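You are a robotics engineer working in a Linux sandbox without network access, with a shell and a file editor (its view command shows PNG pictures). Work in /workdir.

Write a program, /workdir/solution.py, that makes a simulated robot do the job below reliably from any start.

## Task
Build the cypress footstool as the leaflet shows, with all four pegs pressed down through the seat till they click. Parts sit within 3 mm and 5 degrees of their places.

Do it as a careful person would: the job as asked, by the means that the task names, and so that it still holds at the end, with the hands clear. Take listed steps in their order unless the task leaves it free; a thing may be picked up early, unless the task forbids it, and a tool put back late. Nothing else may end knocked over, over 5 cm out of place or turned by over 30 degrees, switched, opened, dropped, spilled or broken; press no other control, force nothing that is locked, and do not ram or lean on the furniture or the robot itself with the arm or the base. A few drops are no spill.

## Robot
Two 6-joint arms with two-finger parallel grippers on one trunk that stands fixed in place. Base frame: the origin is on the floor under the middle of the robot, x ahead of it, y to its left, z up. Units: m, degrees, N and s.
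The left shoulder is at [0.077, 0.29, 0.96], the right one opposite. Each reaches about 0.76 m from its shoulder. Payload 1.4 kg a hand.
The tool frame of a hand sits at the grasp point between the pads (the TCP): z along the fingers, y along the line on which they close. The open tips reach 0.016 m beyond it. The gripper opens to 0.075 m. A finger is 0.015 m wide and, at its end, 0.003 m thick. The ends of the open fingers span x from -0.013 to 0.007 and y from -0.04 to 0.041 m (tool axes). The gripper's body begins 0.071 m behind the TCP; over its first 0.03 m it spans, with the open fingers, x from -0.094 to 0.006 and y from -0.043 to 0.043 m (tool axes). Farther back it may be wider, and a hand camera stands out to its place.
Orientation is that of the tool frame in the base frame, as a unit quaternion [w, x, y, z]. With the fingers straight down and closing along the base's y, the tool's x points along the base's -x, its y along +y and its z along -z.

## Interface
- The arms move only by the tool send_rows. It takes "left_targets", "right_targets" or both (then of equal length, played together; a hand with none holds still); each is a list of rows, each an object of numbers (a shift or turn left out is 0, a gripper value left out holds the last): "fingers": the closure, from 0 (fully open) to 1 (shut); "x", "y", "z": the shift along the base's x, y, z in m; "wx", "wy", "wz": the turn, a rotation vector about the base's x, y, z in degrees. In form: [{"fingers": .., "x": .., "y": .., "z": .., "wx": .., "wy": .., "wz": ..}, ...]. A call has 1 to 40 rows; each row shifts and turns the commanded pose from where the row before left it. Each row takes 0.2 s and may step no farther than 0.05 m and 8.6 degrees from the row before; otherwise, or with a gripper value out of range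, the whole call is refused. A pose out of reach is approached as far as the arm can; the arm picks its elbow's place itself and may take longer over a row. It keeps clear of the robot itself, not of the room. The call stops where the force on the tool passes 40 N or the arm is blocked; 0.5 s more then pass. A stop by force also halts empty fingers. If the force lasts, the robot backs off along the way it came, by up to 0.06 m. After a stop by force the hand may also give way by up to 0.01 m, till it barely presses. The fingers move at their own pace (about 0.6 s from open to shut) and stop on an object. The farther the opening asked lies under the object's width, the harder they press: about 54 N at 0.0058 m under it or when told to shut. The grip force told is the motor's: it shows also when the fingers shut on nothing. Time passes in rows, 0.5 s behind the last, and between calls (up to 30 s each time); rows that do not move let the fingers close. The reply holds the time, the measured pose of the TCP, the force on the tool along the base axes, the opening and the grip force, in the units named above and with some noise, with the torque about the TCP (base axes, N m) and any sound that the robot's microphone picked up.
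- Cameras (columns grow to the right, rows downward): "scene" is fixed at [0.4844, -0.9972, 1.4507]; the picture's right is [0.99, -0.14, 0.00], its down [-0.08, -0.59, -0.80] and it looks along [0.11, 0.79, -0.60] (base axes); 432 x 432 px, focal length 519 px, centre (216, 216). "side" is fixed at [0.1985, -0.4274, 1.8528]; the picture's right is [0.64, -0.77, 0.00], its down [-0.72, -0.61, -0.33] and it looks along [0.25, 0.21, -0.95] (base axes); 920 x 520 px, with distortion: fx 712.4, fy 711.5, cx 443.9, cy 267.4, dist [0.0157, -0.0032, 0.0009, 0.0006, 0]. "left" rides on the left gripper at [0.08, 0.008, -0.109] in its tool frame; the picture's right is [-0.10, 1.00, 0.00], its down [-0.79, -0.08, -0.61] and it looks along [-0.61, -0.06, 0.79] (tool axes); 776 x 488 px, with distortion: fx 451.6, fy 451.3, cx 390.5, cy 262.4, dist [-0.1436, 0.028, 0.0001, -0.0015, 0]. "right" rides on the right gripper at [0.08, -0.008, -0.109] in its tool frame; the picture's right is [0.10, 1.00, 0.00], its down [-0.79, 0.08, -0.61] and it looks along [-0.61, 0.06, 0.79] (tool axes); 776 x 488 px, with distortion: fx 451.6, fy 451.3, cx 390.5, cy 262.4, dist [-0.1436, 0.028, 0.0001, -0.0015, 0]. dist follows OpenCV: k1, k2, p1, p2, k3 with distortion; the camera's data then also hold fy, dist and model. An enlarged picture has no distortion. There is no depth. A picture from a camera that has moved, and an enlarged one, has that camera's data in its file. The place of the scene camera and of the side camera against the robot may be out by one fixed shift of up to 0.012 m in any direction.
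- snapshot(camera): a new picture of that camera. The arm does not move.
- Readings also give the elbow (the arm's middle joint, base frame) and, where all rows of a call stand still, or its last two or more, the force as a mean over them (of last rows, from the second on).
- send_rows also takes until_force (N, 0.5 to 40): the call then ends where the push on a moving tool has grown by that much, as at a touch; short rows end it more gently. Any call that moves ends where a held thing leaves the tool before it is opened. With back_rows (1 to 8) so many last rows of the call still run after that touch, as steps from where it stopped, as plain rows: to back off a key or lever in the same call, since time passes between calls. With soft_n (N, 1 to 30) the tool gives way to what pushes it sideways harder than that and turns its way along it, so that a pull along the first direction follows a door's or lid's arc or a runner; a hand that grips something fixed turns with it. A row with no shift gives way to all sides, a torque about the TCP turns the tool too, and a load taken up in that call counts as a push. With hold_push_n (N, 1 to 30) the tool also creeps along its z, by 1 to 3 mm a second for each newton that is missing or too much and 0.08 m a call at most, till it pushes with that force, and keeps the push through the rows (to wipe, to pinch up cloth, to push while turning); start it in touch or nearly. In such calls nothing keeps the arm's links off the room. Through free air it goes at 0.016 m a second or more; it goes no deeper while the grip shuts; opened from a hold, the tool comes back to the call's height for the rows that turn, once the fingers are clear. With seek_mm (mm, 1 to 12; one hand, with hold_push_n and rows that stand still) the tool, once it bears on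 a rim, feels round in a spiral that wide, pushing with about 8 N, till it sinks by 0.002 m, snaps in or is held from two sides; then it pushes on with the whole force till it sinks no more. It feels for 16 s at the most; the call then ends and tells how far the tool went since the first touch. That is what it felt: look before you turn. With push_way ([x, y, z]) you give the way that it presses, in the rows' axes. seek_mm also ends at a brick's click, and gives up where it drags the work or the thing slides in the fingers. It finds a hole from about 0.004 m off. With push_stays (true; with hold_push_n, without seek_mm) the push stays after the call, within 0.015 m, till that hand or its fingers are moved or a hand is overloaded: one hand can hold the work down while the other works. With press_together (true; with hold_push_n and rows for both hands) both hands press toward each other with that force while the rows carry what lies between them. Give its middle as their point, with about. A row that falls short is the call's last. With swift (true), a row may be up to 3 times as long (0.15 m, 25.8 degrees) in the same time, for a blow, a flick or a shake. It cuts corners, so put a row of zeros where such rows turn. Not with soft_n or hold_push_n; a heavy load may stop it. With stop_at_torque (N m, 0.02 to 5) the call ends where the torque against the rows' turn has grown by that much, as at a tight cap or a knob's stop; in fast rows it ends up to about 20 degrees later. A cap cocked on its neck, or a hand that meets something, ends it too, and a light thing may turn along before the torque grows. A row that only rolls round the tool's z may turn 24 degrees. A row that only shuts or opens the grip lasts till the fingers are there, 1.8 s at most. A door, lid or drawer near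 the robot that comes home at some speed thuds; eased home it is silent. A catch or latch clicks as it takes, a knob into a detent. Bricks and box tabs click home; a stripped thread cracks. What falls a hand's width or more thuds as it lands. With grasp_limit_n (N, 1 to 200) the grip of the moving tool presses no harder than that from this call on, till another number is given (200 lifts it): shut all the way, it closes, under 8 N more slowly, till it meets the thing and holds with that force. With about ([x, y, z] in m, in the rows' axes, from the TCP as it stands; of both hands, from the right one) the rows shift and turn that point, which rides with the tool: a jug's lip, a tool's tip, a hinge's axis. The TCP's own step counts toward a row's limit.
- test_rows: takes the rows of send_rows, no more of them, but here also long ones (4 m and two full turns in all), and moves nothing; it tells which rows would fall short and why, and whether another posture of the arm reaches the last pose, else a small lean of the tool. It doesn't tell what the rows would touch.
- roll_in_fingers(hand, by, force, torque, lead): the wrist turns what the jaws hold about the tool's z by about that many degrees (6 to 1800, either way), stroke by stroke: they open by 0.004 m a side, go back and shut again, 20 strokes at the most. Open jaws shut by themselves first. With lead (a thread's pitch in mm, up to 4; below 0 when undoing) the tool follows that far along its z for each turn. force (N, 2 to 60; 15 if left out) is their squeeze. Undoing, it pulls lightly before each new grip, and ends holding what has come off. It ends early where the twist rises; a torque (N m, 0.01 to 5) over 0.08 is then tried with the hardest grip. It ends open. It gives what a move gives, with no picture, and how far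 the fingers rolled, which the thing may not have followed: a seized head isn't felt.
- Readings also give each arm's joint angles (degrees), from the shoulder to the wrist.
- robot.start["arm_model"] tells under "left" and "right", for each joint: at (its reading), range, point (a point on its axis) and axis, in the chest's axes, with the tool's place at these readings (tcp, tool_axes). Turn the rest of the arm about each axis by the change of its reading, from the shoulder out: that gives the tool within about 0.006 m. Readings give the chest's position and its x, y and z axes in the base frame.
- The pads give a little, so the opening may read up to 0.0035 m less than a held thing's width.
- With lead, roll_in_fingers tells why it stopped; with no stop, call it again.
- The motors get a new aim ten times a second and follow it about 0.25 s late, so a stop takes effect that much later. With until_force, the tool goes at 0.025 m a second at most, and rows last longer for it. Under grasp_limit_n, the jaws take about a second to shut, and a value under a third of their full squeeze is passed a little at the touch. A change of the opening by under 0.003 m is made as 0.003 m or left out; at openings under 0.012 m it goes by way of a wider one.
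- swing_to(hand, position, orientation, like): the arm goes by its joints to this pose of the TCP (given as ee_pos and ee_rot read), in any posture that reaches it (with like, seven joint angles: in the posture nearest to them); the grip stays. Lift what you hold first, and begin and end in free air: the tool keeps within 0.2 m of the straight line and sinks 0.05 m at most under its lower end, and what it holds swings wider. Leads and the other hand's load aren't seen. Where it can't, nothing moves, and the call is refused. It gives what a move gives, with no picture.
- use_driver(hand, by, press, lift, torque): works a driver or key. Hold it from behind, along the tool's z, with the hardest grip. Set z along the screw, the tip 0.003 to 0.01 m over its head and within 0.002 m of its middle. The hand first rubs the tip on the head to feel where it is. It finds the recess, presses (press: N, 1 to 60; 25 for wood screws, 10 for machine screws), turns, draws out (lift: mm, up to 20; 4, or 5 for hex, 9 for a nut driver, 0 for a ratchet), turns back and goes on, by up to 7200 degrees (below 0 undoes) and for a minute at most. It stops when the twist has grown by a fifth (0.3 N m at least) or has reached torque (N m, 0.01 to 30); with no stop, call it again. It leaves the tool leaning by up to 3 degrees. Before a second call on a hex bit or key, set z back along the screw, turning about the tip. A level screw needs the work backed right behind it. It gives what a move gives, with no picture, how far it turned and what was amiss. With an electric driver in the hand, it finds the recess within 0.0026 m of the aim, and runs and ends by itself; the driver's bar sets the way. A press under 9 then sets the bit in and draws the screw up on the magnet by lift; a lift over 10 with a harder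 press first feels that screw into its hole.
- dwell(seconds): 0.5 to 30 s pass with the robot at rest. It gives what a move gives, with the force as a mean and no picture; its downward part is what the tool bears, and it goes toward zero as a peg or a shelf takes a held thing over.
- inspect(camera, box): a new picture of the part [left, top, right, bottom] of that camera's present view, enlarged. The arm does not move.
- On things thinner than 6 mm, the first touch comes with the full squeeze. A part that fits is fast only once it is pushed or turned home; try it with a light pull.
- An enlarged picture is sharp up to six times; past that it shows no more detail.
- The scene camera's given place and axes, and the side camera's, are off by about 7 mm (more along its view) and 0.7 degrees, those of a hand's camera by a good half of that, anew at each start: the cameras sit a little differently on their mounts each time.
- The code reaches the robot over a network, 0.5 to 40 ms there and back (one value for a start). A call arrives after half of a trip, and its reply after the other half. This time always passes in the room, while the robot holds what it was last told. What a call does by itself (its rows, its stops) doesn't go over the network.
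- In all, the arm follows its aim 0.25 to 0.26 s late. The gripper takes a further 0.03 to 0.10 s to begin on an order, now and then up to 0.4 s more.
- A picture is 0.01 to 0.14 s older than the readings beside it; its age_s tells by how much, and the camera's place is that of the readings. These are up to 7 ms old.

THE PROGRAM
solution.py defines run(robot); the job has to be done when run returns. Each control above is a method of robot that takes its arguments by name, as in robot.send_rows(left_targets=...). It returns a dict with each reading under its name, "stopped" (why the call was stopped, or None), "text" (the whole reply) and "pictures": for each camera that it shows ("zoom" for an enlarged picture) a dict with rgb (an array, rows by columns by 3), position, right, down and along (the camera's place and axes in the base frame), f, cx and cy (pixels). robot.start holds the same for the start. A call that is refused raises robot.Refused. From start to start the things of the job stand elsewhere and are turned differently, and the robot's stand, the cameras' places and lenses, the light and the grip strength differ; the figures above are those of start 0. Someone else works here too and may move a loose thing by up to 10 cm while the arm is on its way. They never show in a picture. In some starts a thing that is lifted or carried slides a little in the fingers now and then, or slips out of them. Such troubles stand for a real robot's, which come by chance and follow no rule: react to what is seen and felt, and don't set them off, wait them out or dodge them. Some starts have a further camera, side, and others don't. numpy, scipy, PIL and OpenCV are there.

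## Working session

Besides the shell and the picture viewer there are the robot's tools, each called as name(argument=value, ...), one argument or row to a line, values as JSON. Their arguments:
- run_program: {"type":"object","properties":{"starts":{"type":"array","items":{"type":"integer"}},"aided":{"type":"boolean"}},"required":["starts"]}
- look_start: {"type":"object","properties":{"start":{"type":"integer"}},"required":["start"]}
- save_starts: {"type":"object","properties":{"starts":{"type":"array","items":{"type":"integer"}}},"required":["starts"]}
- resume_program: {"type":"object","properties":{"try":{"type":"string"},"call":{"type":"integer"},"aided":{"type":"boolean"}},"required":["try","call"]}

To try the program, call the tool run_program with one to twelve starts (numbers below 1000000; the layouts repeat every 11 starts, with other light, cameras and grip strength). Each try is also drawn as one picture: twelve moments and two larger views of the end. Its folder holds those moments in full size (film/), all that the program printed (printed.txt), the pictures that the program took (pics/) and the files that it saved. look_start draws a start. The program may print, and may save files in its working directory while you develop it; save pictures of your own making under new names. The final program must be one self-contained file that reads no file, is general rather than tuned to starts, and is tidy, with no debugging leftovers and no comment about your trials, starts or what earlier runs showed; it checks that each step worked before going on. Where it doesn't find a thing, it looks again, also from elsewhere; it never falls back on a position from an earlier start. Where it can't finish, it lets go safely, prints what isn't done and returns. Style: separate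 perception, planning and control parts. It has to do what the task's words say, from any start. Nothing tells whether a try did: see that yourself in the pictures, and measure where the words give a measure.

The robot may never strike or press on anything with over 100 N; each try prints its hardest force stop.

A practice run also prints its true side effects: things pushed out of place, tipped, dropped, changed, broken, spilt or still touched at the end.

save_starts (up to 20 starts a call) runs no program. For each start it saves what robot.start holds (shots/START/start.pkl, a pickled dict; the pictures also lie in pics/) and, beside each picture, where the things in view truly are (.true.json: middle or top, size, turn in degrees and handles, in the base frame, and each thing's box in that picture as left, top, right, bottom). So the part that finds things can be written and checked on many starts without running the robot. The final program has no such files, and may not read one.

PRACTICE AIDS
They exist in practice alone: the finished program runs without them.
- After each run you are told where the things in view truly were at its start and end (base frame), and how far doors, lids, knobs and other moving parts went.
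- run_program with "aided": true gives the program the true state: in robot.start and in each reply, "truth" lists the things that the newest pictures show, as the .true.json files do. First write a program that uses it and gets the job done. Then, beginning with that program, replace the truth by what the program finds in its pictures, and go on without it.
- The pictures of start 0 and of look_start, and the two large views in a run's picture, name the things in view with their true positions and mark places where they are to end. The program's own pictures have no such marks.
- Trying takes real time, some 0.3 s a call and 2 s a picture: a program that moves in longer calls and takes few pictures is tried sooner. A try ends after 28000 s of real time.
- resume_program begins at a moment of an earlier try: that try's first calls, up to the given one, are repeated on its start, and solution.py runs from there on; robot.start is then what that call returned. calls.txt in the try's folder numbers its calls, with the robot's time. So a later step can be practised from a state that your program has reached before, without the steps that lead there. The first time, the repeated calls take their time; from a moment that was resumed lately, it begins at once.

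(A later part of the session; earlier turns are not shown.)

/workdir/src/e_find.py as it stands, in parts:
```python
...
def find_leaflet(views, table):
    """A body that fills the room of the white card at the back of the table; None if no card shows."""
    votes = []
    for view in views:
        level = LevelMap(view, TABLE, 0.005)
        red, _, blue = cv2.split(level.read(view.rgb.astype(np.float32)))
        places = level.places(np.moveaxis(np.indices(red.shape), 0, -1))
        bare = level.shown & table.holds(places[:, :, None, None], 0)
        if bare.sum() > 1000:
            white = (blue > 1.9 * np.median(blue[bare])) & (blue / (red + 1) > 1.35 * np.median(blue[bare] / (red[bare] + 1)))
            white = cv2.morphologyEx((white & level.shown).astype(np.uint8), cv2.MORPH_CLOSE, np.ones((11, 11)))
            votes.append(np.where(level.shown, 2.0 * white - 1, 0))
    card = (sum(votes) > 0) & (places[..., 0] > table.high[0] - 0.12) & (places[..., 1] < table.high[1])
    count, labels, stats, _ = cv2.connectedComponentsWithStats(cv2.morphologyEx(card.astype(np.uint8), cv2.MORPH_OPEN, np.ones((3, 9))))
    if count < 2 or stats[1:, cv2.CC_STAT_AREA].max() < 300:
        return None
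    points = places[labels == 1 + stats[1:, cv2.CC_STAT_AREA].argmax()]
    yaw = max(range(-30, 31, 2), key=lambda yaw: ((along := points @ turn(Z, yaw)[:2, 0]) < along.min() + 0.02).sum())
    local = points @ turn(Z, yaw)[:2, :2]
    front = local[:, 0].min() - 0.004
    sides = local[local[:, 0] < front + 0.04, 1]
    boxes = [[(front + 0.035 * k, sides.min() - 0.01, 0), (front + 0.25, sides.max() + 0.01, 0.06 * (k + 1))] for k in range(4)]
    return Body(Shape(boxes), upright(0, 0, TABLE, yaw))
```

```bash
cd /workdir && cat src/g1_space.py src/h_control.py; cat dev/lib.py dev/build.py dev/surv1.py /tmp/collect.py
```

```text
# ======================================================================================
# Planning, first part: room to move, ways through it, and grips.
# ======================================================================================

AMPLE = 0.03  # clearances are not told apart beyond this
LEAST_ROOM, EASY_ROOM = 4.0, 16.0  # degrees to the end of a joint's range
TRUNK = Shape([[(-0.2, -0.16, 0.5), (0.11, 0.16, 1.3)]]), np.eye(4)


def clearances(points, obstacles):
    """How far each point is from the nearest of some (shape, pose) pairs, up to twice what is ample."""
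    columns = np.ascontiguousarray(points.reshape(-1, 3).T)
    squares = np.full(columns.shape[1], (2 * AMPLE) ** 2)
    if len(obstacles) and len(squares):
        corners = spread_over(np.array([where for _, where in obstacles]), np.array([shape.corners for shape, _ in obstacles]))
        lows, highs = corners.min(1) - 2 * AMPLE, corners.max(1) + 2 * AMPLE
        for k in np.flatnonzero(((lows < columns.max(1)) & (highs > columns.min(1))).all(1)):
            shape, where = obstacles[k]
            near = np.flatnonzero(((columns > lows[k, :, None]) & (columns < highs[k, :, None])).all(0))
            local = where[:3, :3].T @ (columns[:, near] - where[:3, 3:])
            outside = np.maximum(np.maximum(shape.boxes[:, 0, :, None] - local, local - shape.boxes[:, 1, :, None]), 0)
            squares[near] = np.minimum(squares[near], (outside ** 2).sum(1).min(0))
    return np.sqrt(squares).reshape(points.shape[:-1])


@cache
def hand_skin(opening):
    """Points on a hand, in the tool frame, and the room that each needs."""
    groups = [(lump_points(finger_lumps(opening), 0.011), 0.003), (lump_points(palm_lumps(opening), 0.02), 0.007),
              (lump_points(CAMERA_LUMPS + MOTOR_LUMPS, 0.026), 0.008)]
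    return np.vstack([points for points, _ in groups]), np.concatenate([np.full(len(points), room) for points, room in groups])


@cache
def outer_skin(shape):
    return lump_points([box_lump(shape.low, shape.high)], 0.014)


HAND_CORNERS = np.array([(x, side * y, z) for x, y, z in ((0.108, 0.02, -0.107), (0.008, 0.04, -0.058), (-0.096, 0.04, -0.058))
                         for side in (-1, 1)])
ARM_SKINS = {link: lump_points([ARM_LUMPS[link]], 0.05) for link in (2, 3)}
HAND_BLOCK = Shape([[(-0.096, -0.06, -0.2), (0.01, 0.06, FINGER_REACH)], [(0.0, -0.02, -0.14), (0.108, 0.02, -0.107)]])
ARM_BLOCKS = {link: Shape([[corners[0, 0, 0], corners[1, 1, 1]]]) for link, corners in ARM_LUMPS.items()}


def arm_obstacles(arm, joints=None):
    links = arm.links(joints)
    return [(HAND_BLOCK, links[-1])] + [(block, links[link]) for link, block in ARM_BLOCKS.items()]


def hand_clearance(tools, opening, obstacles):
    """The least clearance of a hand at these poses. The fingers may touch the table."""
    skin, room = hand_skin(opening)
    points = spread_over(np.asarray(tools), skin)
    above = np.where(room > 0.005, points[..., 2] - TABLE - room, np.where(points[..., 2] < TABLE - 0.001, -1, AMPLE))
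    return min(np.minimum(clearances(points, obstacles) - room, above).min(), AMPLE)


def reach_costs(arm, tools):
    """Nothing for poses that the arm reaches with ease, infinite for those that it does not reach."""
    room = joint_room(arm.solve(tools))
    return np.where(room < LEAST_ROOM, np.inf, 0.5 * np.clip(1 - room / EASY_ROOM, 0, 1))


def find_way(arm, goal, obstacles, opening):
    """Corners of a way through the joints' space on which the arm and its load keep clear; None if there is none."""
    skin, room = hand_skin(round(opening, 3))
    if arm.load is not None:
        load = carry(arm.in_hand, outer_skin(arm.load.shape))
        skin, room = np.vstack([skin, load]), np.r_[room, np.full(len(load), 0.002)]
    obstacles = [*obstacles, TRUNK]

    def clearance(joints):
        links = arm.links(joints)
        points = spread_over(links[-1], skin)
        gaps = (np.minimum(clearances(points, obstacles), points[..., 2] - TABLE) - room).min(-1)
        points = np.concatenate([spread_over(links[link], points) for link, points in ARM_SKINS.items()], -2)
        return np.minimum(gaps, clearances(points, obstacles[:-1]).min(-1) - 0.01)

    ends = np.array([arm.joints, goal])
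    end_gaps, end_places = clearance(ends), tool_pose(arm.hand, ends)[:, :3, 3]

    def is_clear(joints, wanted):
        from_ends = np.linalg.norm(tool_pose(arm.hand, joints)[:, None, :3, 3] - end_places, axis=2)
        return clearance(joints) >= np.minimum((end_gaps - 0.002 + 0.15 * from_ends).min(1), wanted)

    def passable(first, second, wanted):
        joints = np.linspace(first, second, int(np.abs(second - first).max() / 2) + 3)
        return is_clear(joints[2::5], wanted).all() and is_clear(joints, wanted).all()

    chance = np.random.default_rng(0)
    scatter = chance.normal(size=(400, 6)) * [14, 18, 18, 18, 8, 20] * chance.uniform(0.2, 1.6, (400, 1)) - [0, 12, 0, 0, 0, 0]
    corners = (ends[0] + chance.uniform(0, 1, (400, 1)) * (ends[1] - ends[0]) + scatter).clip(JOINT_LOW + 6, JOINT_HIGH - 6)
    tools = tool_pose(arm.hand, corners)
    corners = corners[(tools[:, 2, 2] < -0.5) & (tools[:, 0, 3] > 0.2) & (np.abs(tools[:, 1, 3]) < 0.56)]
    lengths = np.linalg.norm((corners[:, None] - ends) * [1, 1, 1, 0.7, 0.7, 0.5], axis=2).sum(1)
    corners = corners[lengths.argsort()]
    for wanted in (0.025, 0.014):
        if passable(*ends, wanted):
            return [goal]
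        leaving, arriving = [], []
        for corner in corners[is_clear(corners, wanted)][:120]:
            leaves, arrives = passable(ends[0], corner, wanted), passable(corner, goal, wanted)
            if leaves and arrives:
                return [corner, goal]
            leaving += [corner] * leaves
            arriving += [corner] * arrives
        for first, second in itertools.product(leaving[:8], arriving[:8]):
            if passable(first, second, wanted):
                return [first, second, goal]
    return None


def camera_aimed(place, target, above_axis=8.0):
    """The tool pose at a place from which its camera has a target a little above the picture's middle."""
    facing = heading(np.subtract(target, place))
    tool = pose(pointing(facing), place)
    for _ in range(3):
        tool = pose(pointing(facing, angle_between(target - carry(tool, HAND_CAMERA), -Z) + above_axis - CAMERA_LEAN), place)
    return tool


def choose_lookout(arm, target, sight_lines, busy=()):
    """Joint readings at which an idle arm looks at a target, and leaves these lines of sight and these places free."""
    places = [(x, SIDES[arm.hand] * y, z) for x, y in ((0.23, 0.3), (0.25, 0.38), (0.27, 0.47), (0.21, 0.46), (0.18, 0.51))
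              for z in (1.0, 1.06, 1.12)]
    tools = [camera_aimed(place, target) for place in places]
    tools += [pose(turn(Z, SIDES[arm.hand] * 20) @ tool[:3, :3], tool[:3, 3]) for tool in tools]
    lines = np.array([np.linspace(*line, 40) for line in sight_lines])
    options = []
    for k, joints in enumerate(arm.solve(tools)):
        if joint_room(joints) >= LEAST_ROOM:
            obstacles = arm_obstacles(arm, joints)
            blocked = (clearances(lines, obstacles).min(1) < 0.015).mean()
            crowding = max([0.0] + [0.3 - norm(tools[k][:3, 3] - place) for place in busy])
            options.append((blocked + 8 * crowding + 0.1 * (k >= len(places)) + np.abs(joints - arm.joints).sum() / 1500, joints))
    return min(options, key=lambda option: option[0])[1]


@dataclass
class Grip:
    tool: np.ndarray  # in the part's frame
    width: float
    opening: float
    back_off: float  # along the fingers, till they are well clear of the part
    cost: float

    def hover(self, where):
        return where @ self.tool @ shift(z=-self.back_off)


def pinches(shape, tip, up, closing, width, opening, depth, leans, cost=0.0):
    """Grips from above with the fingers' lowest corner at tip, this deep under the part's top, camera on either side."""
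    grips = []
    for side, lean in itertools.product((1, -1), leans):
        rotation = np.c_[np.cross(side * closing, -up), side * closing, -up] @ turn(Y, -lean)
        place = tip + up * 0.007 * abs(math.sin(math.radians(lean))) - rotation[:, 2] * FINGER_REACH
        awkward = max(lean - 15, -lean, 0) / 70
        grip = Grip(pose(rotation, place), width, opening, (depth + 0.022) / math.cos(math.radians(lean)), cost + awkward)
        skin, room = hand_skin(opening)
        if (clearances(carry(grip.tool, skin), [(shape, np.eye(4))]) >= room).all():
            grips.append(grip)
    return grips


def make_grips():
    leans = (-12, 0, 12, 22, 32, 40)
    leg = pinches(LEG, Z * (LEG_HIGH - 0.046), Z, X, LEG_THICK, 0.055, 0.046, leans)
    for y in (-0.04, 0.04):
        leg += pinches(LEG, Y * y + Z * (LEG_HIGH - 0.034), Z, X, LEG_THICK, 0.055, 0.034, leans, 0.35)
    rail = []
    for x in (0, -0.025, 0.025, -0.05, 0.05):
        rail += pinches(RAIL, X * x + Z * (RAIL_HIGH - 0.026), Z, Y, RAIL_THICK, 0.05, 0.026, leans, 6 * abs(x))
    seat = []
    for x in (0, -0.012, 0.012, -0.024, 0.024):
        seat += pinches(SEAT, X * x + Z * 0.004, Z, Y, 2 * SLOT_INNER, 0.055, 0.018, leans, 10 * abs(x))
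    bottom = X * (PEG_THICK / 2 - 0.0003)
    peg = []
    for opening, cost in ((0.032, 0.0), (0.022, 0.2)):
        peg += pinches(PEG, bottom, -X, Y, PEG_THICK, opening, PEG_THICK, (0, 15, 28), cost)
        for end in (-1, 1):
            slanted = pinches(PEG, bottom + Z * end * 0.008, -X, Y, PEG_THICK, opening, PEG_THICK, (45,), cost - 0.4)
            peg += [grip for grip in slanted if grip.tool[2, 2] * end < 0]
    peg += pinches(PEG, bottom, -X, Z, PEG_LONG, 0.058, PEG_THICK, (0, 15, 28, 38), 0.4)
    return {LEG: leg, RAIL: rail, SEAT: seat, PEG: peg}


GRIPS = make_grips()
# ======================================================================================
# Control, first part: moving an arm.
# ======================================================================================

ROWS_PER_CALL = 40


class Mishap(Exception):
    """A step did not go as planned; the job looks round and plans again."""


def eased(poses, longest, widest):
    """Poses along a finely given path, one a row, setting off and arriving gently."""
    efforts = [max(step / longest, spin / widest) for step, spin in itertools.starmap(distance, zip(poses, poses[1:]))]
    done = np.r_[0, np.cumsum(efforts)]
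    speeds = np.ones(math.ceil(done[-1]) + 2)
    speeds[[0, -1]] = 0.35
    speeds[[1, -2]] = 0.75
    places = np.interp(np.cumsum(speeds) / speeds.sum() * done[-1], done, np.arange(len(poses)))
    return [between(poses[k], poses[k + 1], place - k) for place, k in zip(places, np.minimum(places.astype(int), len(poses) - 2))]


class Mover:
    """Turns true poses of a tool into rows, and keeps the arm's readings up to date."""

    def __init__(self, robot):
        self.robot = robot

    def send(self, arm, readings, opening=None, **options):
        """Plays tool poses, given as they will be read."""
        rows = [dict(zip(("x", "y", "z", "wx", "wy", "wz"), np.concatenate(difference(*pair)).tolist()))
                for pair in zip([arm.reading, *readings], readings)]
        if opening is not None:
            rows[0]["fingers"] = float(np.clip(1 - opening / FULL_OPENING, 0, 1))
        for first in range(0, len(rows), ROWS_PER_CALL):
            try:
                reply = self.robot.send_rows(**{arm.hand + "_targets": rows[first:first + ROWS_PER_CALL]}, **options)
            except self.robot.Refused as refusal:
                raise Mishap(f"a move was refused: {refusal}") from refusal
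            arm.read(reply)
            if reply["stopped"]:
                break
        return reply

    def set_opening(self, arm, opening, **options):
        return self.send(arm, [arm.reading], opening, **options)

    def follow(self, arm, corners, opening=None):
        """Goes through these joint readings in free air."""
        joints = np.vstack([np.linspace(*pair, 25) for pair in zip([arm.joints, *corners], corners)])
        readings = eased(tool_pose(arm.hand, joints), *((0.045, 8.0) if arm.load is None else (0.03, 6.5)))
        reply = self.send(arm, readings, opening)
        if reply["stopped"] or distance(arm.reading, readings[-1])[0] > 0.02:
            raise Mishap(f"the {arm.hand} arm did not arrive: {reply['stopped']}")

    def reading_for(self, arm, tool):
        joints = arm.solve(tool)
        if joint_room(joints) < -5:
            raise Mishap(f"the {arm.hand} arm cannot reach its aim")
        return tool_pose(arm.hand, joints)

    def slide(self, arm, tool, step=0.015, opening=None, **options):
        """Goes straight to a true pose; gives the reply."""
        goal = self.reading_for(arm, tool)
        length, angle = distance(arm.reading, goal)
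        count = math.ceil(max(length / step, angle / 5, 1))
        return self.send(arm, [between(arm.reading, goal, (k + 1) / count) for k in range(count)], opening, **options)

    def settle(self, arm, tool, within, point=(0, 0, 0), step=0.015):
        """Goes straight through free air, and corrects till a point of the tool is read this near to its aim."""
        for _ in range(5):
            reply = self.slide(arm, tool, step)
            if reply["stopped"]:
                raise Mishap(f"the {arm.hand} arm was stopped: {reply['stopped']}")
            if norm(carry(arm.tool.pose, point) - carry(tool, point)) < within:
                break


import sys,glob,pickle,json,time,os
sys.path.insert(0,'/workdir/dev')
for _f in sorted(glob.glob('/workdir/src/[a-y]*.py')):
    exec(compile(open(_f).read(),_f,'exec'),globals())
from mosaic import mosaic
np.set_printoptions(precision=4,suppress=True,linewidth=170)
def overlay(fit,view,scale=1):
    im=view.rgb.copy(); im[view.usable==0]=(im[view.usable==0]*0.6+np.array([0,0,50])).astype(np.uint8)
    if scale!=1: im=cv2.resize(im,None,fx=scale,fy=scale,interpolation=cv2.INTER_CUBIC)
    for s in fit.sightings:
        if s.view is view:
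            px=view.project(carry(s.body.pose,s.points))[0]; e=s.errors()
            for p,r,ee in zip(px,s.rising,e):
                col=(0,0,255) if r==0 else (0,200,0) if abs(ee)<0.9 else (255,0,0)
                cv2.circle(im,tuple(np.rint(((p+.5)*scale-.5)*16).astype(int).tolist()),24,col,-1,cv2.LINE_AA,4)
    return im
def T_read(r,h): return pose(Rotation.from_quat(r[h+'_ee_rot'],scalar_first=True).as_matrix(),r[h+'_ee_pos'])
def fmt(T):
    t=angle_between(T[:3,2],Z); return '(%.4f %.4f %.4f yaw %.1f tilt %.1f)'%(*T[:3,3],yaw_of(T),t)
"""python dev/build.py [debug-file ...]: concatenates src into solution.py"""
import glob,sys
text=''.join(open(f).read().rstrip()+'\n\n\n' for f in sorted(glob.glob('/workdir/src/[a-z]*.py')))
for f in sys.argv[1:]: text+=(open(f).read().rstrip() if f.endswith('.py') else f)+'\n\n\n'
open('/workdir/solution.py','w').write(text.rstrip()+'\n'); print(len(text.splitlines()),'lines')
from det1 import *
class Fake:
    def __init__(s,D): s.start=D['start']; s.D=D
    def snapshot(s,camera): return {'pictures':{camera:s.D['pics'][camera]}}
def survey(i,side=True):
    D=pickle.load(open(f'/workdir/runs/005_start{i}/survey.pkl','rb'))
    if not side: del D['start']['pictures']['side']
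    R=Fake(D); arms=[Arm(h,R.start) for h in SIDES]; E=Eyes(R,arms)
    for a in arms: a.read(D['read']); E.on_hand[a].calibrate([D['pics'][a.hand],R.start['pictures'][a.hand]])
    views=[E.view(c) for c in E.fixed+list(E.on_hand.values())]
    E.take_stock(views); return E,views
def top_picture(E,views):
    acc=None
    for v in views[::-1]:
        L=LevelMap(v,TABLE,0.003); im=L.read(v.rgb); im[~L.shown]=0
        acc=im if acc is None else np.where(L.shown[...,None],im,acc)
    im=np.ascontiguousarray(acc[::-1,::-1])
    def px(p): return (int((SEARCH_HIGH[1]-p[1])/0.003),int((SEARCH_HIGH[0]-p[0])/0.003))
    for b in E.bodies+[E.leaflet]*(E.leaflet is not None): cv2.polylines(im,[np.array([px(q) for q in footprints(b.shape,[b.pose])[0]])],True,(255,0,255),1)
    cv2.rectangle(im,px(E.table.low),px(E.table.high),(0,255,255),1); return im
if __name__=='__main__':
  ims=[]; side=sys.argv[1]=='1'
  for i in (map(int,sys.argv[2:]) if len(sys.argv)>2 else [*range(11),16]):
    t0=time.time(); E,views=survey(i,side); dt=time.time()-t0; sup=E.track(views); out=[]; errs=[]
    for b in E.bodies:
        ts=[t for t in truth(i) if NAMES[b.shape] in t['name']]
        d=min([(b.middle-t['centre']) for t in ts],key=norm) if ts else np.zeros(3)
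        if ts: errs.append(d)
        out.append('%s%s %.2f/%d'%(NAMES[b.shape][0],'' if norm(d)<0.03 else '!!',*sup.get(b,(0,0))))
    errs=np.array(errs)*1000
    print(i,'%.0fs'%dt,' '.join(out),'MISSING' if E.missing() else '',[NAMES[s] for s in E.missing()] or '','off',errs.mean(0).round(),errs.std(0).round(1),'edge %.3f'%E.table.low[0])
    ims.append(top_picture(E,views))
    pickle.dump(dict(bodies=[(NAMES[b.shape],b.pose) for b in E.bodies],table=(E.table.low,E.table.high),leaflet=E.leaflet and (E.leaflet.shape.boxes,E.leaflet.pose),errors=[a.errors for a in E.arms]),open(f'/workdir/dev/world{i}.pkl','wb')) if side else 0
  mosaic(ims,4,f'view/m{1 if side else 2}.png',range(len(ims)),1.0)
import pickle
def run(robot):
    arms=[Arm(h,robot.start) for h in SIDES]; mover=Mover(robot); S=robot.start['pictures']
    lines=[(S[c]['position'],(x,y,0.76)) for c in('side','scene') if c in S for x in(0.35,0.5,0.65) for y in (-0.4,-0.2,0,0.2,0.4)]
    for arm in arms:
        if arm.tool.pose[2,3]<0.99: r=mover.slide(arm,pose(arm.tool.pose[:3,:3],(*arm.tool.pose[:2,3],0.99)),0.03)
        q=choose_lookout(arm,np.array([0.47,SIDES[arm.hand]*0.2,0.74]),lines)
        mover.follow(arm,[q])
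    r=robot.dwell(seconds=0.5)
    out=dict(start=robot.start,read=r,pics={c:robot.snapshot(camera=c)['pictures'][c] for c in S})
    pickle.dump(out,open('survey.pkl','wb'))
    print(list(S),[fmt for fmt in (arms[0].reading[:3,3],arms[1].reading[:3,3])])
```

```bash
cd /workdir && cat src/g2_moves.py; cat dev/plan1.py
```

```text
# ======================================================================================
# Planning, second part: where to build, and which hand takes what where.
# A layout maps bodies to poses; a site is the pose of the finished stool.
# ======================================================================================

HALF_TURN = pose(turn(Z, 180))
LEG_PLACES = [shift(x=side * LEG_SPAN / 2) for side in (-1, 1)]
RAIL_PLACE = shift(z=LEG_HIGH - LEG_NOTCH_DEEP - RAIL_NOTCH_DEEP)
SEAT_PLACE = shift(z=LEG_HIGH - GROOVE_DEEP)
HOLE_PLACES = [SEAT_PLACE @ shift(*hole) for hole in seat_holes()]
STOOL = Shape([[(-SEAT_LONG / 2, -SEAT_WIDE / 2, 0), (SEAT_LONG / 2, SEAT_WIDE / 2, SEAT_PLACE[2, 3] + SEAT_THICK)]])

PEG_STARTED = 0.011  # how deep a peg is put into its hole before it is let go
PEG_POSES = np.array([upright(0, 0, PEG_LONG / 2 - PEG_STARTED, yaw) @ pose(turn(X, flip)) for yaw in range(0, 360, 15) for flip in (0, 180)])
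LIFT = 0.022
RISE = {LEG: LIFT, RAIL: 0.064, SEAT: 0.02, PEG: 0.028}  # how far above its place in the stool a part is first brought
LEAST_CLEARANCE, EASY_CLEARANCE = 0.001, 0.012
HAND_OVER = 1.2  # the cost of putting a thing down and taking it again


@dataclass
class Step:
    """A part that still has to go into the stool, with the places (in the stool's frame) that would do."""

    body: Body
    places: list

    def goals(self, site):
        """Pairs of a place's number and a pose of the part there."""
        ways = PEG_POSES if self.body.shape is PEG else [np.eye(4), HALF_TURN]
        return [(k, site @ place @ way) for k, place in enumerate(self.places) for way in ways]


@dataclass
class Move:
    """One arm takes a body to a goal: into the stool if place is given, else to a spot on the table."""

    arm: Arm
    body: Body
    grip: Grip
    goal: np.ndarray
    cost: float
    place: np.ndarray = None


@dataclass
class Drag:
    """One arm hooks its shut fingers into a slot of the seat and draws it over the table."""

    arm: Arm
    body: Body
    hook: np.ndarray  # the tool in the seat's frame
    pull: np.ndarray  # in the seat's frame
    goal: np.ndarray
    cost: float


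class NoPlan(Exception):
    pass


def standing(layout, *without):
    return [(body.shape, where) for body, where in layout.items() if body not in without]


def crowding(clearance):
    return np.inf if clearance < LEAST_CLEARANCE else 0.5 * max(0.0, 1 - clearance / EASY_CLEARANCE)


@cache
def grip_tables(shape):
    grips = GRIPS[shape]
    return (np.array([grip.tool for grip in grips]), np.array([grip.hover(np.eye(4)) for grip in grips]),
            np.array([grip.cost for grip in grips]))


def grip_reach(arm, shape, poses, rise):
    """For each pose of a part and each grip, the cost of reaching it there, over it and lifted."""
    tools, hovers, _ = grip_tables(shape)
    poses = np.asarray(poses)
    costs = np.full((len(poses), len(tools)), np.inf)
    at, grip = np.nonzero(poses[:, 2, :3] @ tools[:, :3, 2].T < -0.6)
    worst = np.zeros(len(at))
    for frames, lift in ((tools, rise), (hovers, 0.0), (tools, 0.0)):
        reached = poses[at] @ frames[grip]
        reached[:, 2, 3] += lift
        worst = np.maximum(worst, reach_costs(arm, reached))
        at, grip, worst = (column[np.isfinite(worst)] for column in (at, grip, worst))
    costs[at, grip] = worst
    return costs


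def grip_crowding(grip, where, obstacles):
    return crowding(hand_clearance([where @ grip.tool, grip.hover(where)], grip.opening, obstacles))


def cheapest(costs, extra, tries=60):
    """The index and sum for which costs plus a slowly computed extra is least; (None, infinity) if there is none."""
    best, least = None, np.inf
    for flat in np.argsort(costs, axis=None)[:tries]:
        index = np.unravel_index(flat, costs.shape)
        if costs[index] >= least:
            break
        total = costs[index] + extra(*index)
        if total < least:
            best, least = index, total
    return best, least


def footprints(shape, poses):
    """Points over the outline of a part, on the table, for each of its poses."""
    shares = np.linspace(0, 1, 12)[:, None]
    corners = shape.corners[[0, 2, 6, 4, 0] if shape is not PEG else [0, 1, 3, 2, 0]]
    points = spread_over(np.asarray(poses), np.vstack([a + shares * (b - a) for a, b in zip(corners, corners[1:])]))
    points[..., 2] = TABLE + 0.004
    return points


def floor_gaps(shape, poses, obstacles):
    """How far a part at each pose stands from the nearest of the obstacles."""
    poses = np.asarray(poses)
    gaps = clearances(footprints(shape, poses), obstacles).min(1)
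    for other, where in obstacles:
        if other is PEG:
            local = np.einsum("nij,ni->nj", poses[:, :3, :3], where[:3, 3] - poses[:, :3, 3])
            gaps[((local > shape.low - 0.01) & (local < shape.high + 0.01)).all(1)] = 0
    return gaps


class Planner:
    def __init__(self, arms, table):
        self.arms, self.table = arms, table
        self.spots = {}

    def choose_site(self, layout, parts):
        """The site that needs the fewest and easiest moves, and the legs in the order in which to place them."""
        legs, rail, seat, pegs = parts
        grid = itertools.product(np.arange(0.3, 0.58, 0.02), np.arange(-0.4, 0.41, 0.025), range(0, 180, 15))
        sites = [upright(x, y, TABLE, yaw) for x, y, yaw in grid]
        sites += [layout[leg] @ place for leg in legs if layout[leg][2, 2] > 0.99 for place in LEG_PLACES]
        sites = np.array(sites)
        fixtures = [(body.shape, where) for body, where in layout.items() if body.shape not in GRIPS]
        sites = sites[self.table.holds(footprints(STOOL, sites), 0.005) & (floor_gaps(STOOL, sites, fixtures) > 0.015)]
        ranked = self._rank(layout, parts, sites)
        outcomes = []
        for site, order in ranked[:30]:
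            steps = [Step(leg, [place]) for leg, place in order] + [Step(rail, [RAIL_PLACE]), Step(seat, [SEAT_PLACE])]
            steps = [step for step in steps if not is_at(layout[step.body], site @ step.places[0], 0.001, 0.5)]
            try:
                moves = list(self.plan(layout, site, steps + [Step(peg, HOLE_PLACES) for peg in pegs]))
            except NoPlan as e:
                print(fmt(site),e) if os.environ.get('V') else 0
                continue
            outcomes.append((sum(move.cost for move in moves), site, order))
            if len(outcomes) == 5:
                break
        if not outcomes:
            raise NoPlan("there is no place to build that the arms can serve")
        return min(outcomes, key=lambda outcome: outcome[0])[1:]

    def _rank(self, layout, parts, sites):
        """Sites that differ from each other, with the legs' places, by a rough cost that looks at reach alone."""
        legs, rail, seat, pegs = parts
        holes = np.stack([[grip_reach(arm, PEG, (sites[:, None] @ hole @ PEG_POSES[::2]).reshape(-1, 4, 4), RISE[PEG])
                           .reshape(len(sites), -1).min(1) for arm in self.arms] for hole in HOLE_PLACES])
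        served = np.isfinite(holes.min(1)).all(0)
        sites, holes = sites[served], holes[..., served]
        if len(sites) == 0:
            return []
        takes = [[self._taking(arm, layout, peg, slanted=True).min() for arm in self.arms] for peg in pegs]
        takes = np.minimum(takes, HAND_OVER + 0.2)
        costs = np.min([sum((holes[k] + take[:, None]).min(0) for k, take in zip(order, takes))
                        for order in itertools.permutations(range(4), len(pegs))], 0)

        def rough(body, place):
            takes = np.array([self._taking(arm, layout, body) for arm in self.arms])
            puts = np.array([np.minimum(*[grip_reach(arm, body.shape, sites @ place @ way, RISE[body.shape])
                                          for way in (np.eye(4), HALF_TURN)]) for arm in self.arms])
            puts = puts + grip_tables(body.shape)[2]
            cost = np.minimum((puts + takes[:, None]).min((0, 2)), puts.min((0, 2)) + min(takes.min(), 1.0) + HAND_OVER) + 1
            return np.where([is_at(layout[body], site @ place, 0.001, 0.5) for site in sites] if body in legs else False, 0, cost)

        by_leg = np.array([[rough(leg, place) for place in LEG_PLACES] for leg in legs])
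        pairings = np.array([by_leg[0, 0] + by_leg[1, 1], by_leg[0, 1] + by_leg[1, 0]])
        costs += pairings.min(0) + rough(rail, RAIL_PLACE) + rough(seat, SEAT_PLACE)
        for body in [rail, seat, *pegs]:
            costs += HAND_OVER * (floor_gaps(STOOL, sites, [(body.shape, layout[body])]) < 0.015)
        ranked = []
        for k in np.argsort(costs):
            if not np.isfinite(costs[k]) or len(ranked) == 30:
                break
            if all(norm(sites[k, :2, 3] - site[:2, 3]) > 0.035 or abs(wrap(yaw_of(sites[k]) - yaw_of(site), 180)) > 20 for site, _ in ranked):
                order = list(zip(legs, LEG_PLACES[::-1] if pairings[:, k].argmin() else LEG_PLACES))
                ranked.append((sites[k], sorted(order, key=lambda pair: norm((layout[pair[0]] - sites[k] @ pair[1])[:2, 3]))))
        return ranked

    def plan(self, layout, site, steps):
        """Yields the moves that finish the stool: first those that make room, then the steps in their order."""
        layout, steps = dict(layout), list(steps)
        for k, step in enumerate(steps):
            if self._in_the_way(layout, site, step.body, steps[:k]):
                yield from self._done(layout, self._set_aside(layout, site, step, steps[:k]))
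        while steps:
            choices = steps if steps[0].body.shape is PEG else steps[:1]
            step, move = min(((step, self._direct(layout, site, step)) for step in choices), key=lambda pair: pair[1].cost if pair[1] else np.inf)
            if move is None or move.cost > 1.4 + HAND_OVER:
                detour = self._detour(layout, site, step, [], move.cost if move else np.inf)
                if detour:
                    yield from self._done(layout, detour)
                    move = self._direct(layout, site, step)
            if move is None:
                raise NoPlan(f"no hand can bring the {NAMES[step.body.shape]} to its place")
            yield from self._done(layout, [move])
            steps = [Step(other.body, [place for place in other.places if place is not move.place]) for other in steps if other is not step]

    @staticmethod
    def _done(layout, moves):
        for move in moves:
            yield move
            layout[move.body] = move.goal

    @staticmethod
    def _built(site, steps):
        """The parts that these steps will have added to the stool."""
        return [(step.body.shape, site @ step.places[0]) for step in steps if step.body.shape is not PEG]

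    def _in_the_way(self, layout, site, body, earlier):
        """Whether a body lies where earlier steps put their parts, or could not be taken once they have."""
        built = self._built(site, earlier)
        if not built:
            return False
        shadows = [(shape, pose(where[:3, :3], (*where[:2, 3], TABLE))) for shape, where in built]
        if floor_gaps(body.shape, [layout[body]], shadows)[0] < 0.008:
            return True
        later = {other: where for other, where in layout.items() if other.shape not in GRIPS or other is body}
        return all(np.isinf(self._taking(arm, later, body, built)).all() for arm in self.arms) and \
            any(np.isfinite(self._taking(arm, later, body)).any() for arm in self.arms)

    def _taking(self, arm, layout, body, more=(), slanted=False):
        """For each grip, the cost of taking a body from where it is."""
        grips, where = GRIPS[body.shape], layout[body]
        costs = grip_reach(arm, body.shape, [where], LIFT)[0]
        obstacles = standing(layout, body) + list(more)
        for k in np.flatnonzero(np.isfinite(costs)):
            upends = abs(grips[k].tool[2, 2]) > 0.6
            costs[k] += grip_crowding(grips[k], where, obstacles) if upends or not slanted else np.inf
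        return costs

    def _direct(self, layout, site, step):
        """The best move that takes a part straight into the stool, if there is one."""
        body, grips = step.body, GRIPS[step.body.shape]
        numbers, goals = zip(*step.goals(site))
        obstacles = standing(layout, body)
        puts = np.array([grip_reach(arm, body.shape, goals, RISE[body.shape]) for arm in self.arms])
        takes = np.array([self._taking(arm, layout, body) if np.isfinite(put).any() else put[0] for arm, put in zip(self.arms, puts)])
        costs = puts + takes[:, None] + grip_tables(body.shape)[2] + 1
        best, cost = cheapest(costs, lambda _, goal, grip: grip_crowding(grips[grip], goals[goal], obstacles))
        return best and Move(self.arms[best[0]], body, grips[best[2]], goals[best[1]], cost, step.places[numbers[best[1]]])

    def _set_aside(self, layout, site, step, earlier):
        moves = self._detour(layout, site, step, self._built(site, earlier), np.inf)
        if not moves:
            raise NoPlan(f"the {NAMES[step.body.shape]} cannot be moved out of the way")
        return moves

    def _spots(self, shape):
        """Poses on the table at which a part may be put down, and what each grip costs each arm there."""
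        if shape not in self.spots:
            grid = itertools.product(np.arange(0.28, 0.62, 0.025), np.arange(-0.45, 0.46, 0.03), range(0, 360, 20))
            spots = np.array([lying_peg(x, y, yaw) if shape is PEG else upright(x, y, TABLE, yaw) for x, y, yaw in grid])
            spots = spots[self.table.holds(footprints(shape, spots), 0.03 if shape is PEG else 0.01)]
            self.spots[shape] = spots, np.array([grip_reach(arm, shape, spots, LIFT) for arm in self.arms])
        return self.spots[shape]

    def _detour(self, layout, site, step, built, limit):
        """Moves that leave a part where a hand can take it straight into the stool, once these parts are built."""
        body, grips = step.body, GRIPS[step.body.shape]
        grip_costs = grip_tables(body.shape)[2]
        takes = np.array([self._taking(arm, layout, body) for arm in self.arms]) + grip_costs / 2
        if body.shape is SEAT and np.isinf(takes).all():
            return self._draw_near(layout, site, step, built)
        goals = [goal for _, goal in step.goals(site)]
        puts = np.array([grip_reach(arm, body.shape, goals, RISE[body.shape]).min(0) for arm in self.arms]) + grip_costs
        spots, reach = self._spots(body.shape)
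        others = standing(layout, body)
        usable = np.flatnonzero(np.isfinite(reach + takes[:, None]).any((0, 2)) & np.isfinite(reach + puts[:, None]).any((0, 2)))
        gaps = floor_gaps(body.shape, spots[usable], others + [(STOOL, site)])
        spots, reach, gaps = spots[usable[gaps > 0.015]], reach[:, usable[gaps > 0.015]], gaps[gaps > 0.015]
        downs, ups = reach + takes[:, None], 2 * reach + puts[:, None]
        for options, obstacles in ((ups, others + built), (downs, others)):
            spot, grip = np.nonzero(np.isfinite(options).any(0))
            blocked = clearances(spread_over(spots[spot] @ grip_tables(body.shape)[0][grip], HAND_CORNERS), obstacles).min(1) < 0.012
            options[:, spot[blocked], grip[blocked]] = np.inf
        costs = downs.min((0, 2)) + ups.min((0, 2)) + 12 * np.maximum(0.045 - gaps, 0)
        costs += 0.5 * np.linalg.norm(spots[:, :2, 3] - layout[body][:2, 3], axis=1)
        chosen = {}

        def crowding_at(spot):
            extra = 0
            for options, obstacles, weight in ((ups, others + built, 2), (downs, others, 1)):
                chosen[spot], cost = cheapest(options[:, spot], lambda _, k: weight * grip_crowding(grips[k], spots[spot], obstacles), 6)
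                extra += cost - options[:, spot].min()
                if np.isinf(extra):
                    break
            return extra

        best, cost = cheapest(costs, crowding_at, 40)
        if best is None or cost + HAND_OVER + 1 >= limit:
            return []
        arm, grip = chosen[best[0]]
        return [Move(self.arms[arm], body, grips[grip], spots[best[0]], HAND_OVER + downs[arm, best[0], grip])]

    def _draw_near(self, layout, site, step, built):
        """Moves that drag the seat to where it can be gripped, after taking away the pegs that lie in its way."""
        seat, where = step.body, layout[step.body]
        options = []
        for arm, (hook, way) in itertools.product(self.arms, seat_hooks()):
            for length in (0.06, 0.09, 0.12, 0.15):
                goal = where @ shift(*way * length)
                tools = np.array([where @ hook, shift(z=0.03) @ where @ hook, goal @ hook, shift(z=0.03) @ goal @ hook])
                options.append((reach_costs(arm, tools).max() + 3 * length - hook[2, 2], arm, hook, way * length, goal))
        for cost, arm, hook, pull, goal in sorted((option for option in options if np.isfinite(option[0])), key=lambda option: option[0]):
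            if (grip_reach(arm, SEAT, [goal], LIFT)[0] + grip_tables(SEAT)[2]).min() > 0.75:
                continue
            swept = [(SEAT, between(where, goal, share)) for share in (0.35, 0.7, 1.0)]
            blocking = [body for body in layout if body is not seat and floor_gaps(body.shape, [layout[body]], swept)[0] < 0.006]
            if any(body.shape is not PEG for body in blocking) or floor_gaps(SEAT, [goal], built)[0] < 0.02:
                continue
            if hand_clearance([where @ hook, goal @ hook], 0.0, standing(layout, seat)) < EASY_CLEARANCE:
                continue
            moves, cleared = [], dict(layout)
            for peg in blocking:
                cleared.update({Body(SEAT, there): there for _, there in swept})
                moves += self._detour(cleared, site, Step(peg, HOLE_PLACES), [(STOOL, site)], np.inf)
                cleared.update({move.body: move.goal for move in moves})
            if len(moves) == len(blocking):
                return moves + [Drag(arm, seat, hook, pull, goal, cost)]
        return []


@cache
def seat_hooks():
    """Poses of shut fingers in a slot of the seat, each with a way in which they can draw it."""
    hooks = []
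    skin, room = hand_skin(0.0)
    slants = [(lean, 0) for lean in (0, 15, 30, 40)] + [(0, side * roll) for roll in (15, 30, 40) for side in (-1, 1)]
    for side, facing, (lean, roll) in itertools.product((-1, 1), range(0, 360, 30), slants):
        rotation = pointing(facing, lean, roll)
        tips = skin @ rotation.T
        tips = tips[tips[:, 2] < tips[:, 2].min() + 0.015]
        middle = (tips.min(0) + tips.max(0)) / 2
        for x, way in ((0.0, side * Y), (-0.02, -X), (0.02, X)):
            hook = pose(rotation, (x - middle[0], side * (SLOT_INNER + SLOT_OUTER) / 2 - middle[1], SEAT_THICK - 0.012 - tips[:, 2].min()))
            if rotation[:, 2] @ way < 0.1 and (clearances(carry(hook, skin), [(SEAT, np.eye(4))]) >= room).all():
                hooks.append((hook, way))
    return hooks


def is_at(where, wanted, metres, degrees):
    """Whether a board is this near to a pose, either way round."""
    if norm(where[:3, 3] - wanted[:3, 3]) > metres:
        return False
    return min(distance(where, wanted)[1], distance(where, wanted @ HALF_TURN)[1]) <= degrees
from det1 import *
BLK={0:(0.375,-0.005),1:(0.365,0.195),2:(0.437,0.26),3:(0.372,0.19),4:(0.43,0.19),5:(0.378,0.19),6:(0.37,0.36),7:(0.382,0.24),8:(0.38,0.315),9:(0.352,0.263),10:(0.332,0.28)}
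EDGE={0:0.295,1:0.285,2:0.345,3:0.295,4:0.335,5:0.285,6:0.295,7:0.285,8:0.30,9:0.275,10:0.25}
def layout_of(i):
    lay={}
    for t in truth(i):
        n=t['name'].split()[-1]; sh={'peg':PEG,'leg':LEG,'rail':RAIL,'seat':SEAT}[n]
        T=lying_peg(*t['centre'][:2],t['yaw']+90) if sh is PEG else upright(*t['centre'][:2],TABLE,t['yaw'])
        b=Body(sh,T); lay[b]=T
    b=Body(BLOCK,upright(*BLK[i],TABLE,90)); lay[b]=b.pose
    return lay
def draw(lay,moves,site):
    im=np.full((300,560,3),255,np.uint8)
    def px(p): return (int((0.7-p[1])/0.0025),int((0.9-p[0])/0.0025))
    def poly(sh,T,c): cv2.polylines(im,[np.array([px(q) for q in footprints(sh,[T])[0]])],True,c,1)
    for b,T in lay.items(): poly(b.shape,T,(0,0,0))
    poly(STOOL,site,(0,160,0))
    cur=dict(lay)
    for m in moves:
        c=(255,0,0) if m.arm.hand=='left' else (0,0,255)
        poly(m.body.shape,m.goal,c); cv2.arrowedLine(im,px(cur[m.body][:3,3]),px(m.goal[:3,3]),c,1,tipLength=0.05); cur[m.body]=m.goal
    return im
def describe(m):
    if isinstance(m,Drag): return '%s drag %.1f'%(m.arm.hand[0],m.cost)
    up=Z if m.body.shape is not PEG else -X
    return '%s %s%s(%d,%.1f)'%(m.arm.hand[0],NAMES[m.body.shape],'' if m.place is not None else '*',round(math.degrees(math.asin(-m.grip.tool[:3,0]@up))),m.cost)
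if __name__=='__main__':
  ims=[]
  for i in (map(int,sys.argv[1:]) if len(sys.argv)>1 else range(11)):
    S=pickle.load(open(f'/workdir/shots/{i}/start.pkl','rb')); arms=[Arm(h,S) for h in SIDES]
    lay=layout_of(i); pts=np.vstack([b.corners for b in lay])
    P=Planner(arms,Table(np.array([EDGE[i],pts[:,1].min()]),np.array([0.8,pts[:,1].max()])))
    of=lambda sh:[b for b in lay if b.shape is sh]
    parts=(of(LEG),of(RAIL)[0],of(SEAT)[0],of(PEG)); t0=time.time()
    try: site,order=P.choose_site(lay,parts)
    except NoPlan as e: print(i,e,time.time()-t0); continue
    t1=time.time()
    steps=[Step(l,[p]) for l,p in order if not is_at(lay[l],site@p,0.001,0.5)]+[Step(parts[1],[RAIL_PLACE]),Step(parts[2],[SEAT_PLACE])]+[Step(p,HOLE_PLACES) for p in parts[3]]
    moves=list(P.plan(lay,site,steps))
    print(i,fmt(site)[:-10],'%.1f+%.1fs'%(t1-t0,time.time()-t1),len(moves),'%.1f'%sum(m.cost for m in moves),' '.join(map(describe,moves)))
    ims.append(draw(lay,moves,site))
  mosaic(ims,3,'view/m1.png',range(len(ims)),1.0)
```

```bash
cd /workdir && sed -i 's/table.holds(places\[:, :, None, None\], 0)/table.holds(places[:, :, None], 0)/' src/e_find.py && (OMP_NUM_THREADS=1 python dev/surv1.py 1 > /tmp/s1.txt 2>&1 & OMP_NUM_THREADS=1 python dev/surv1.py 0 > /tmp/s0.txt 2>&1; wait; cat /tmp/s1.txt /tmp/s0.txt)
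```

```text
0 9s s 0.96/372 l 0.90/294 l 0.93/445 b 0.95/250 r 0.96/275 p 0.97/41 p 0.87/60 p 0.91/56 p 1.00/29   off [  1. -11.   0.] [1.1 0.4 0.1] edge 0.298
1 8s s 0.93/353 l 0.86/365 l 0.88/271 b 0.87/290 r 0.89/302 p 0.84/60 p 0.94/60 p 0.99/43 p 0.92/43   off [-4. -4.  0.] [0.5 0.3 0. ] edge 0.292
2 8s s 0.99/563 l 0.94/252 l 0.94/257 b 0.97/305 r 0.97/217 p 0.97/55 p 0.96/41 p 1.00/35 p 0.97/35   off [5. 3. 0.] [1.2 0.8 0.1] edge 0.352
3 8s s 0.99/525 l 0.92/381 l 0.90/233 b 0.92/333 r 0.95/255 p 1.00/69 p 0.99/64 p 1.00/62 p 1.00/34   off [ 0. -7.  0.] [0.3 0.7 0.1] edge 0.298
4 8s s 0.94/348 l 0.90/213 l 0.92/365 b 0.94/288 r 0.95/239 p 0.98/59 p 0.99/43 p 1.00/40 p 1.00/38   off [3. 8. 0.] [0.5 0.5 0.1] edge 0.350
5 8s s 0.97/526 l 0.96/232 l 0.87/156 b 0.95/372 r 0.94/161 p 0.98/56 p 0.98/55 p 0.96/62 p 0.87/67   off [-10.   6.   0.] [0.5 0.3 0.1] edge 0.286
6 9s s 0.93/480 l 0.88/243 l 0.88/236 b 0.92/353 r 0.96/150 p 0.94/69 p 0.88/66 p 0.81/72 p 0.95/62   off [-4.  7.  0.] [0.9 0.9 0.1] edge 0.294
7 8s s 0.88/358 l 0.94/231 l 0.92/327 b 0.89/356 r 0.94/239 p 0.98/67 p 0.95/66 p 0.99/55 p 0.98/42   off [-7. -7.  0.] [0.4 0.7 0.1] edge 0.288
8 8s s 0.93/287 l 0.92/247 l 0.92/240 b 0.90/344 r 0.96/158 p 1.00/67 p 0.95/73 p 0.91/61 p 1.00/44   off [6. 3. 0.] [0.4 0.6 0.1] edge 0.302
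9 7s s 0.96/313 l 0.84/197 l 0.87/368 b 0.88/279 r 0.99/185 p 1.00/55 p 0.98/51 p 0.96/51 p 0.88/53   off [-17.   5.   0.] [0.7 0.9 0.1] edge 0.280
10 8s s 0.92/292 l 0.93/379 l 0.93/239 b 0.95/302 r 0.92/189 p 0.99/59 p 1.00/56 p 0.97/38 p 0.86/46   off [ 4. -5.  0.] [0.9 1.  0.1] edge 0.250
16 8s s 0.98/443 l 0.95/276 l 0.87/137 b 0.97/308 r 0.94/129 p 0.97/57 p 0.98/57 p 0.90/66 p 0.95/51   off [ 3. -0.  0.] [0.5 0.6 0.1] edge 0.300
0 8s s 0.95/253 l 0.92/402 l 0.88/216 b 0.94/199 r 0.95/211 p 0.91/56 p 1.00/29 p 0.82/47 p 0.88/27   off [-9.  1.  0.] [0.8 0.5 0.1] edge 0.288
1 7s s 0.90/249 l 0.86/290 l 0.87/213 r 0.89/232 b 0.84/245 p 0.88/47 p 0.78/45 p 0.96/28 p 0.79/30   off [-6. -9.  0.] [0.7 0.5 0. ] edge 0.290
2 6s s 0.98/421 l 0.93/169 l 0.93/207 b 0.96/256 r 0.96/141 p 0.97/38 p 0.94/26 p 0.97/19 p 0.96/19   off [ -5. -11.   0.] [1.5 0.9 0.1] edge 0.342
3 8s s 0.98/424 l 0.93/298 l 0.90/171 r 0.97/176 b 0.93/247 p 0.99/49 p 1.00/46 p 1.00/18 p 1.00/53   off [  7. -17.   0.] [1.5 1.1 0.1] edge 0.302
4 6s s 0.97/214 l 0.92/313 l 0.86/155 b 0.95/234 r 0.94/186 p 0.99/44 p 0.98/27 p 0.99/24 p 1.00/21   off [-4. 10.  0.] [1.7 1.  0.1] edge 0.344
5 7s s 0.96/452 l 0.85/120 b 0.95/324 r 0.93/120 l 0.95/177 p 0.97/50 p 0.85/53 p 0.97/43 p 0.98/43   off [-5.  5.  0.] [2.4 1.2 0.1] edge 0.290
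6 10s s 0.91/400 l 0.88/198 l 0.87/176 b 0.91/313 p 0.96/48 p 0.92/57 p 0.87/53 p 0.76/57 r 0.95/86   off [-15.  -2.   0.] [1.4 1.4 0.1] edge 0.280
7 7s s 0.89/219 l 0.94/146 l 0.92/273 b 0.87/256 r 0.94/206 p 0.96/50 p 0.98/38 p 1.00/26 p 0.98/49   off [ 0. -7.  0.] [0.4 0.8 0.1] edge 0.295
8 6s s 0.91/224 l 0.93/208 l 0.91/217 b 0.89/313 r 0.95/121 p 1.00/56 p 0.93/62 p 0.91/50 p 0.99/34   off [ 7. -6.  0.] [1.2 1.3 0.1] edge 0.302
9 7s s 0.95/203 l 0.87/340 l 0.81/145 r 0.98/140 b 0.86/239 p 1.00/43 p 0.98/37 p 0.95/38 p 0.88/41   off [-7. 12.  0.] [0.8 1.  0.1] edge 0.290
10 8s l 0.92/330 l 0.91/196 r 0.92/158 s 0.89/203 b 0.94/260 p 0.99/23 p 1.00/44 p 1.00/41 p 0.76/30   off [-1. -2.  0.] [0.6 0.7 0.1] edge 0.244
16 7s s 0.98/366 l 0.95/223 l 0.81/90 r 0.92/104 b 0.97/270 p 0.90/52 p 0.97/43 p 0.94/44 p 0.94/37   off [3. 4. 0.] [1.3 0.9 0.1] edge 0.298
```

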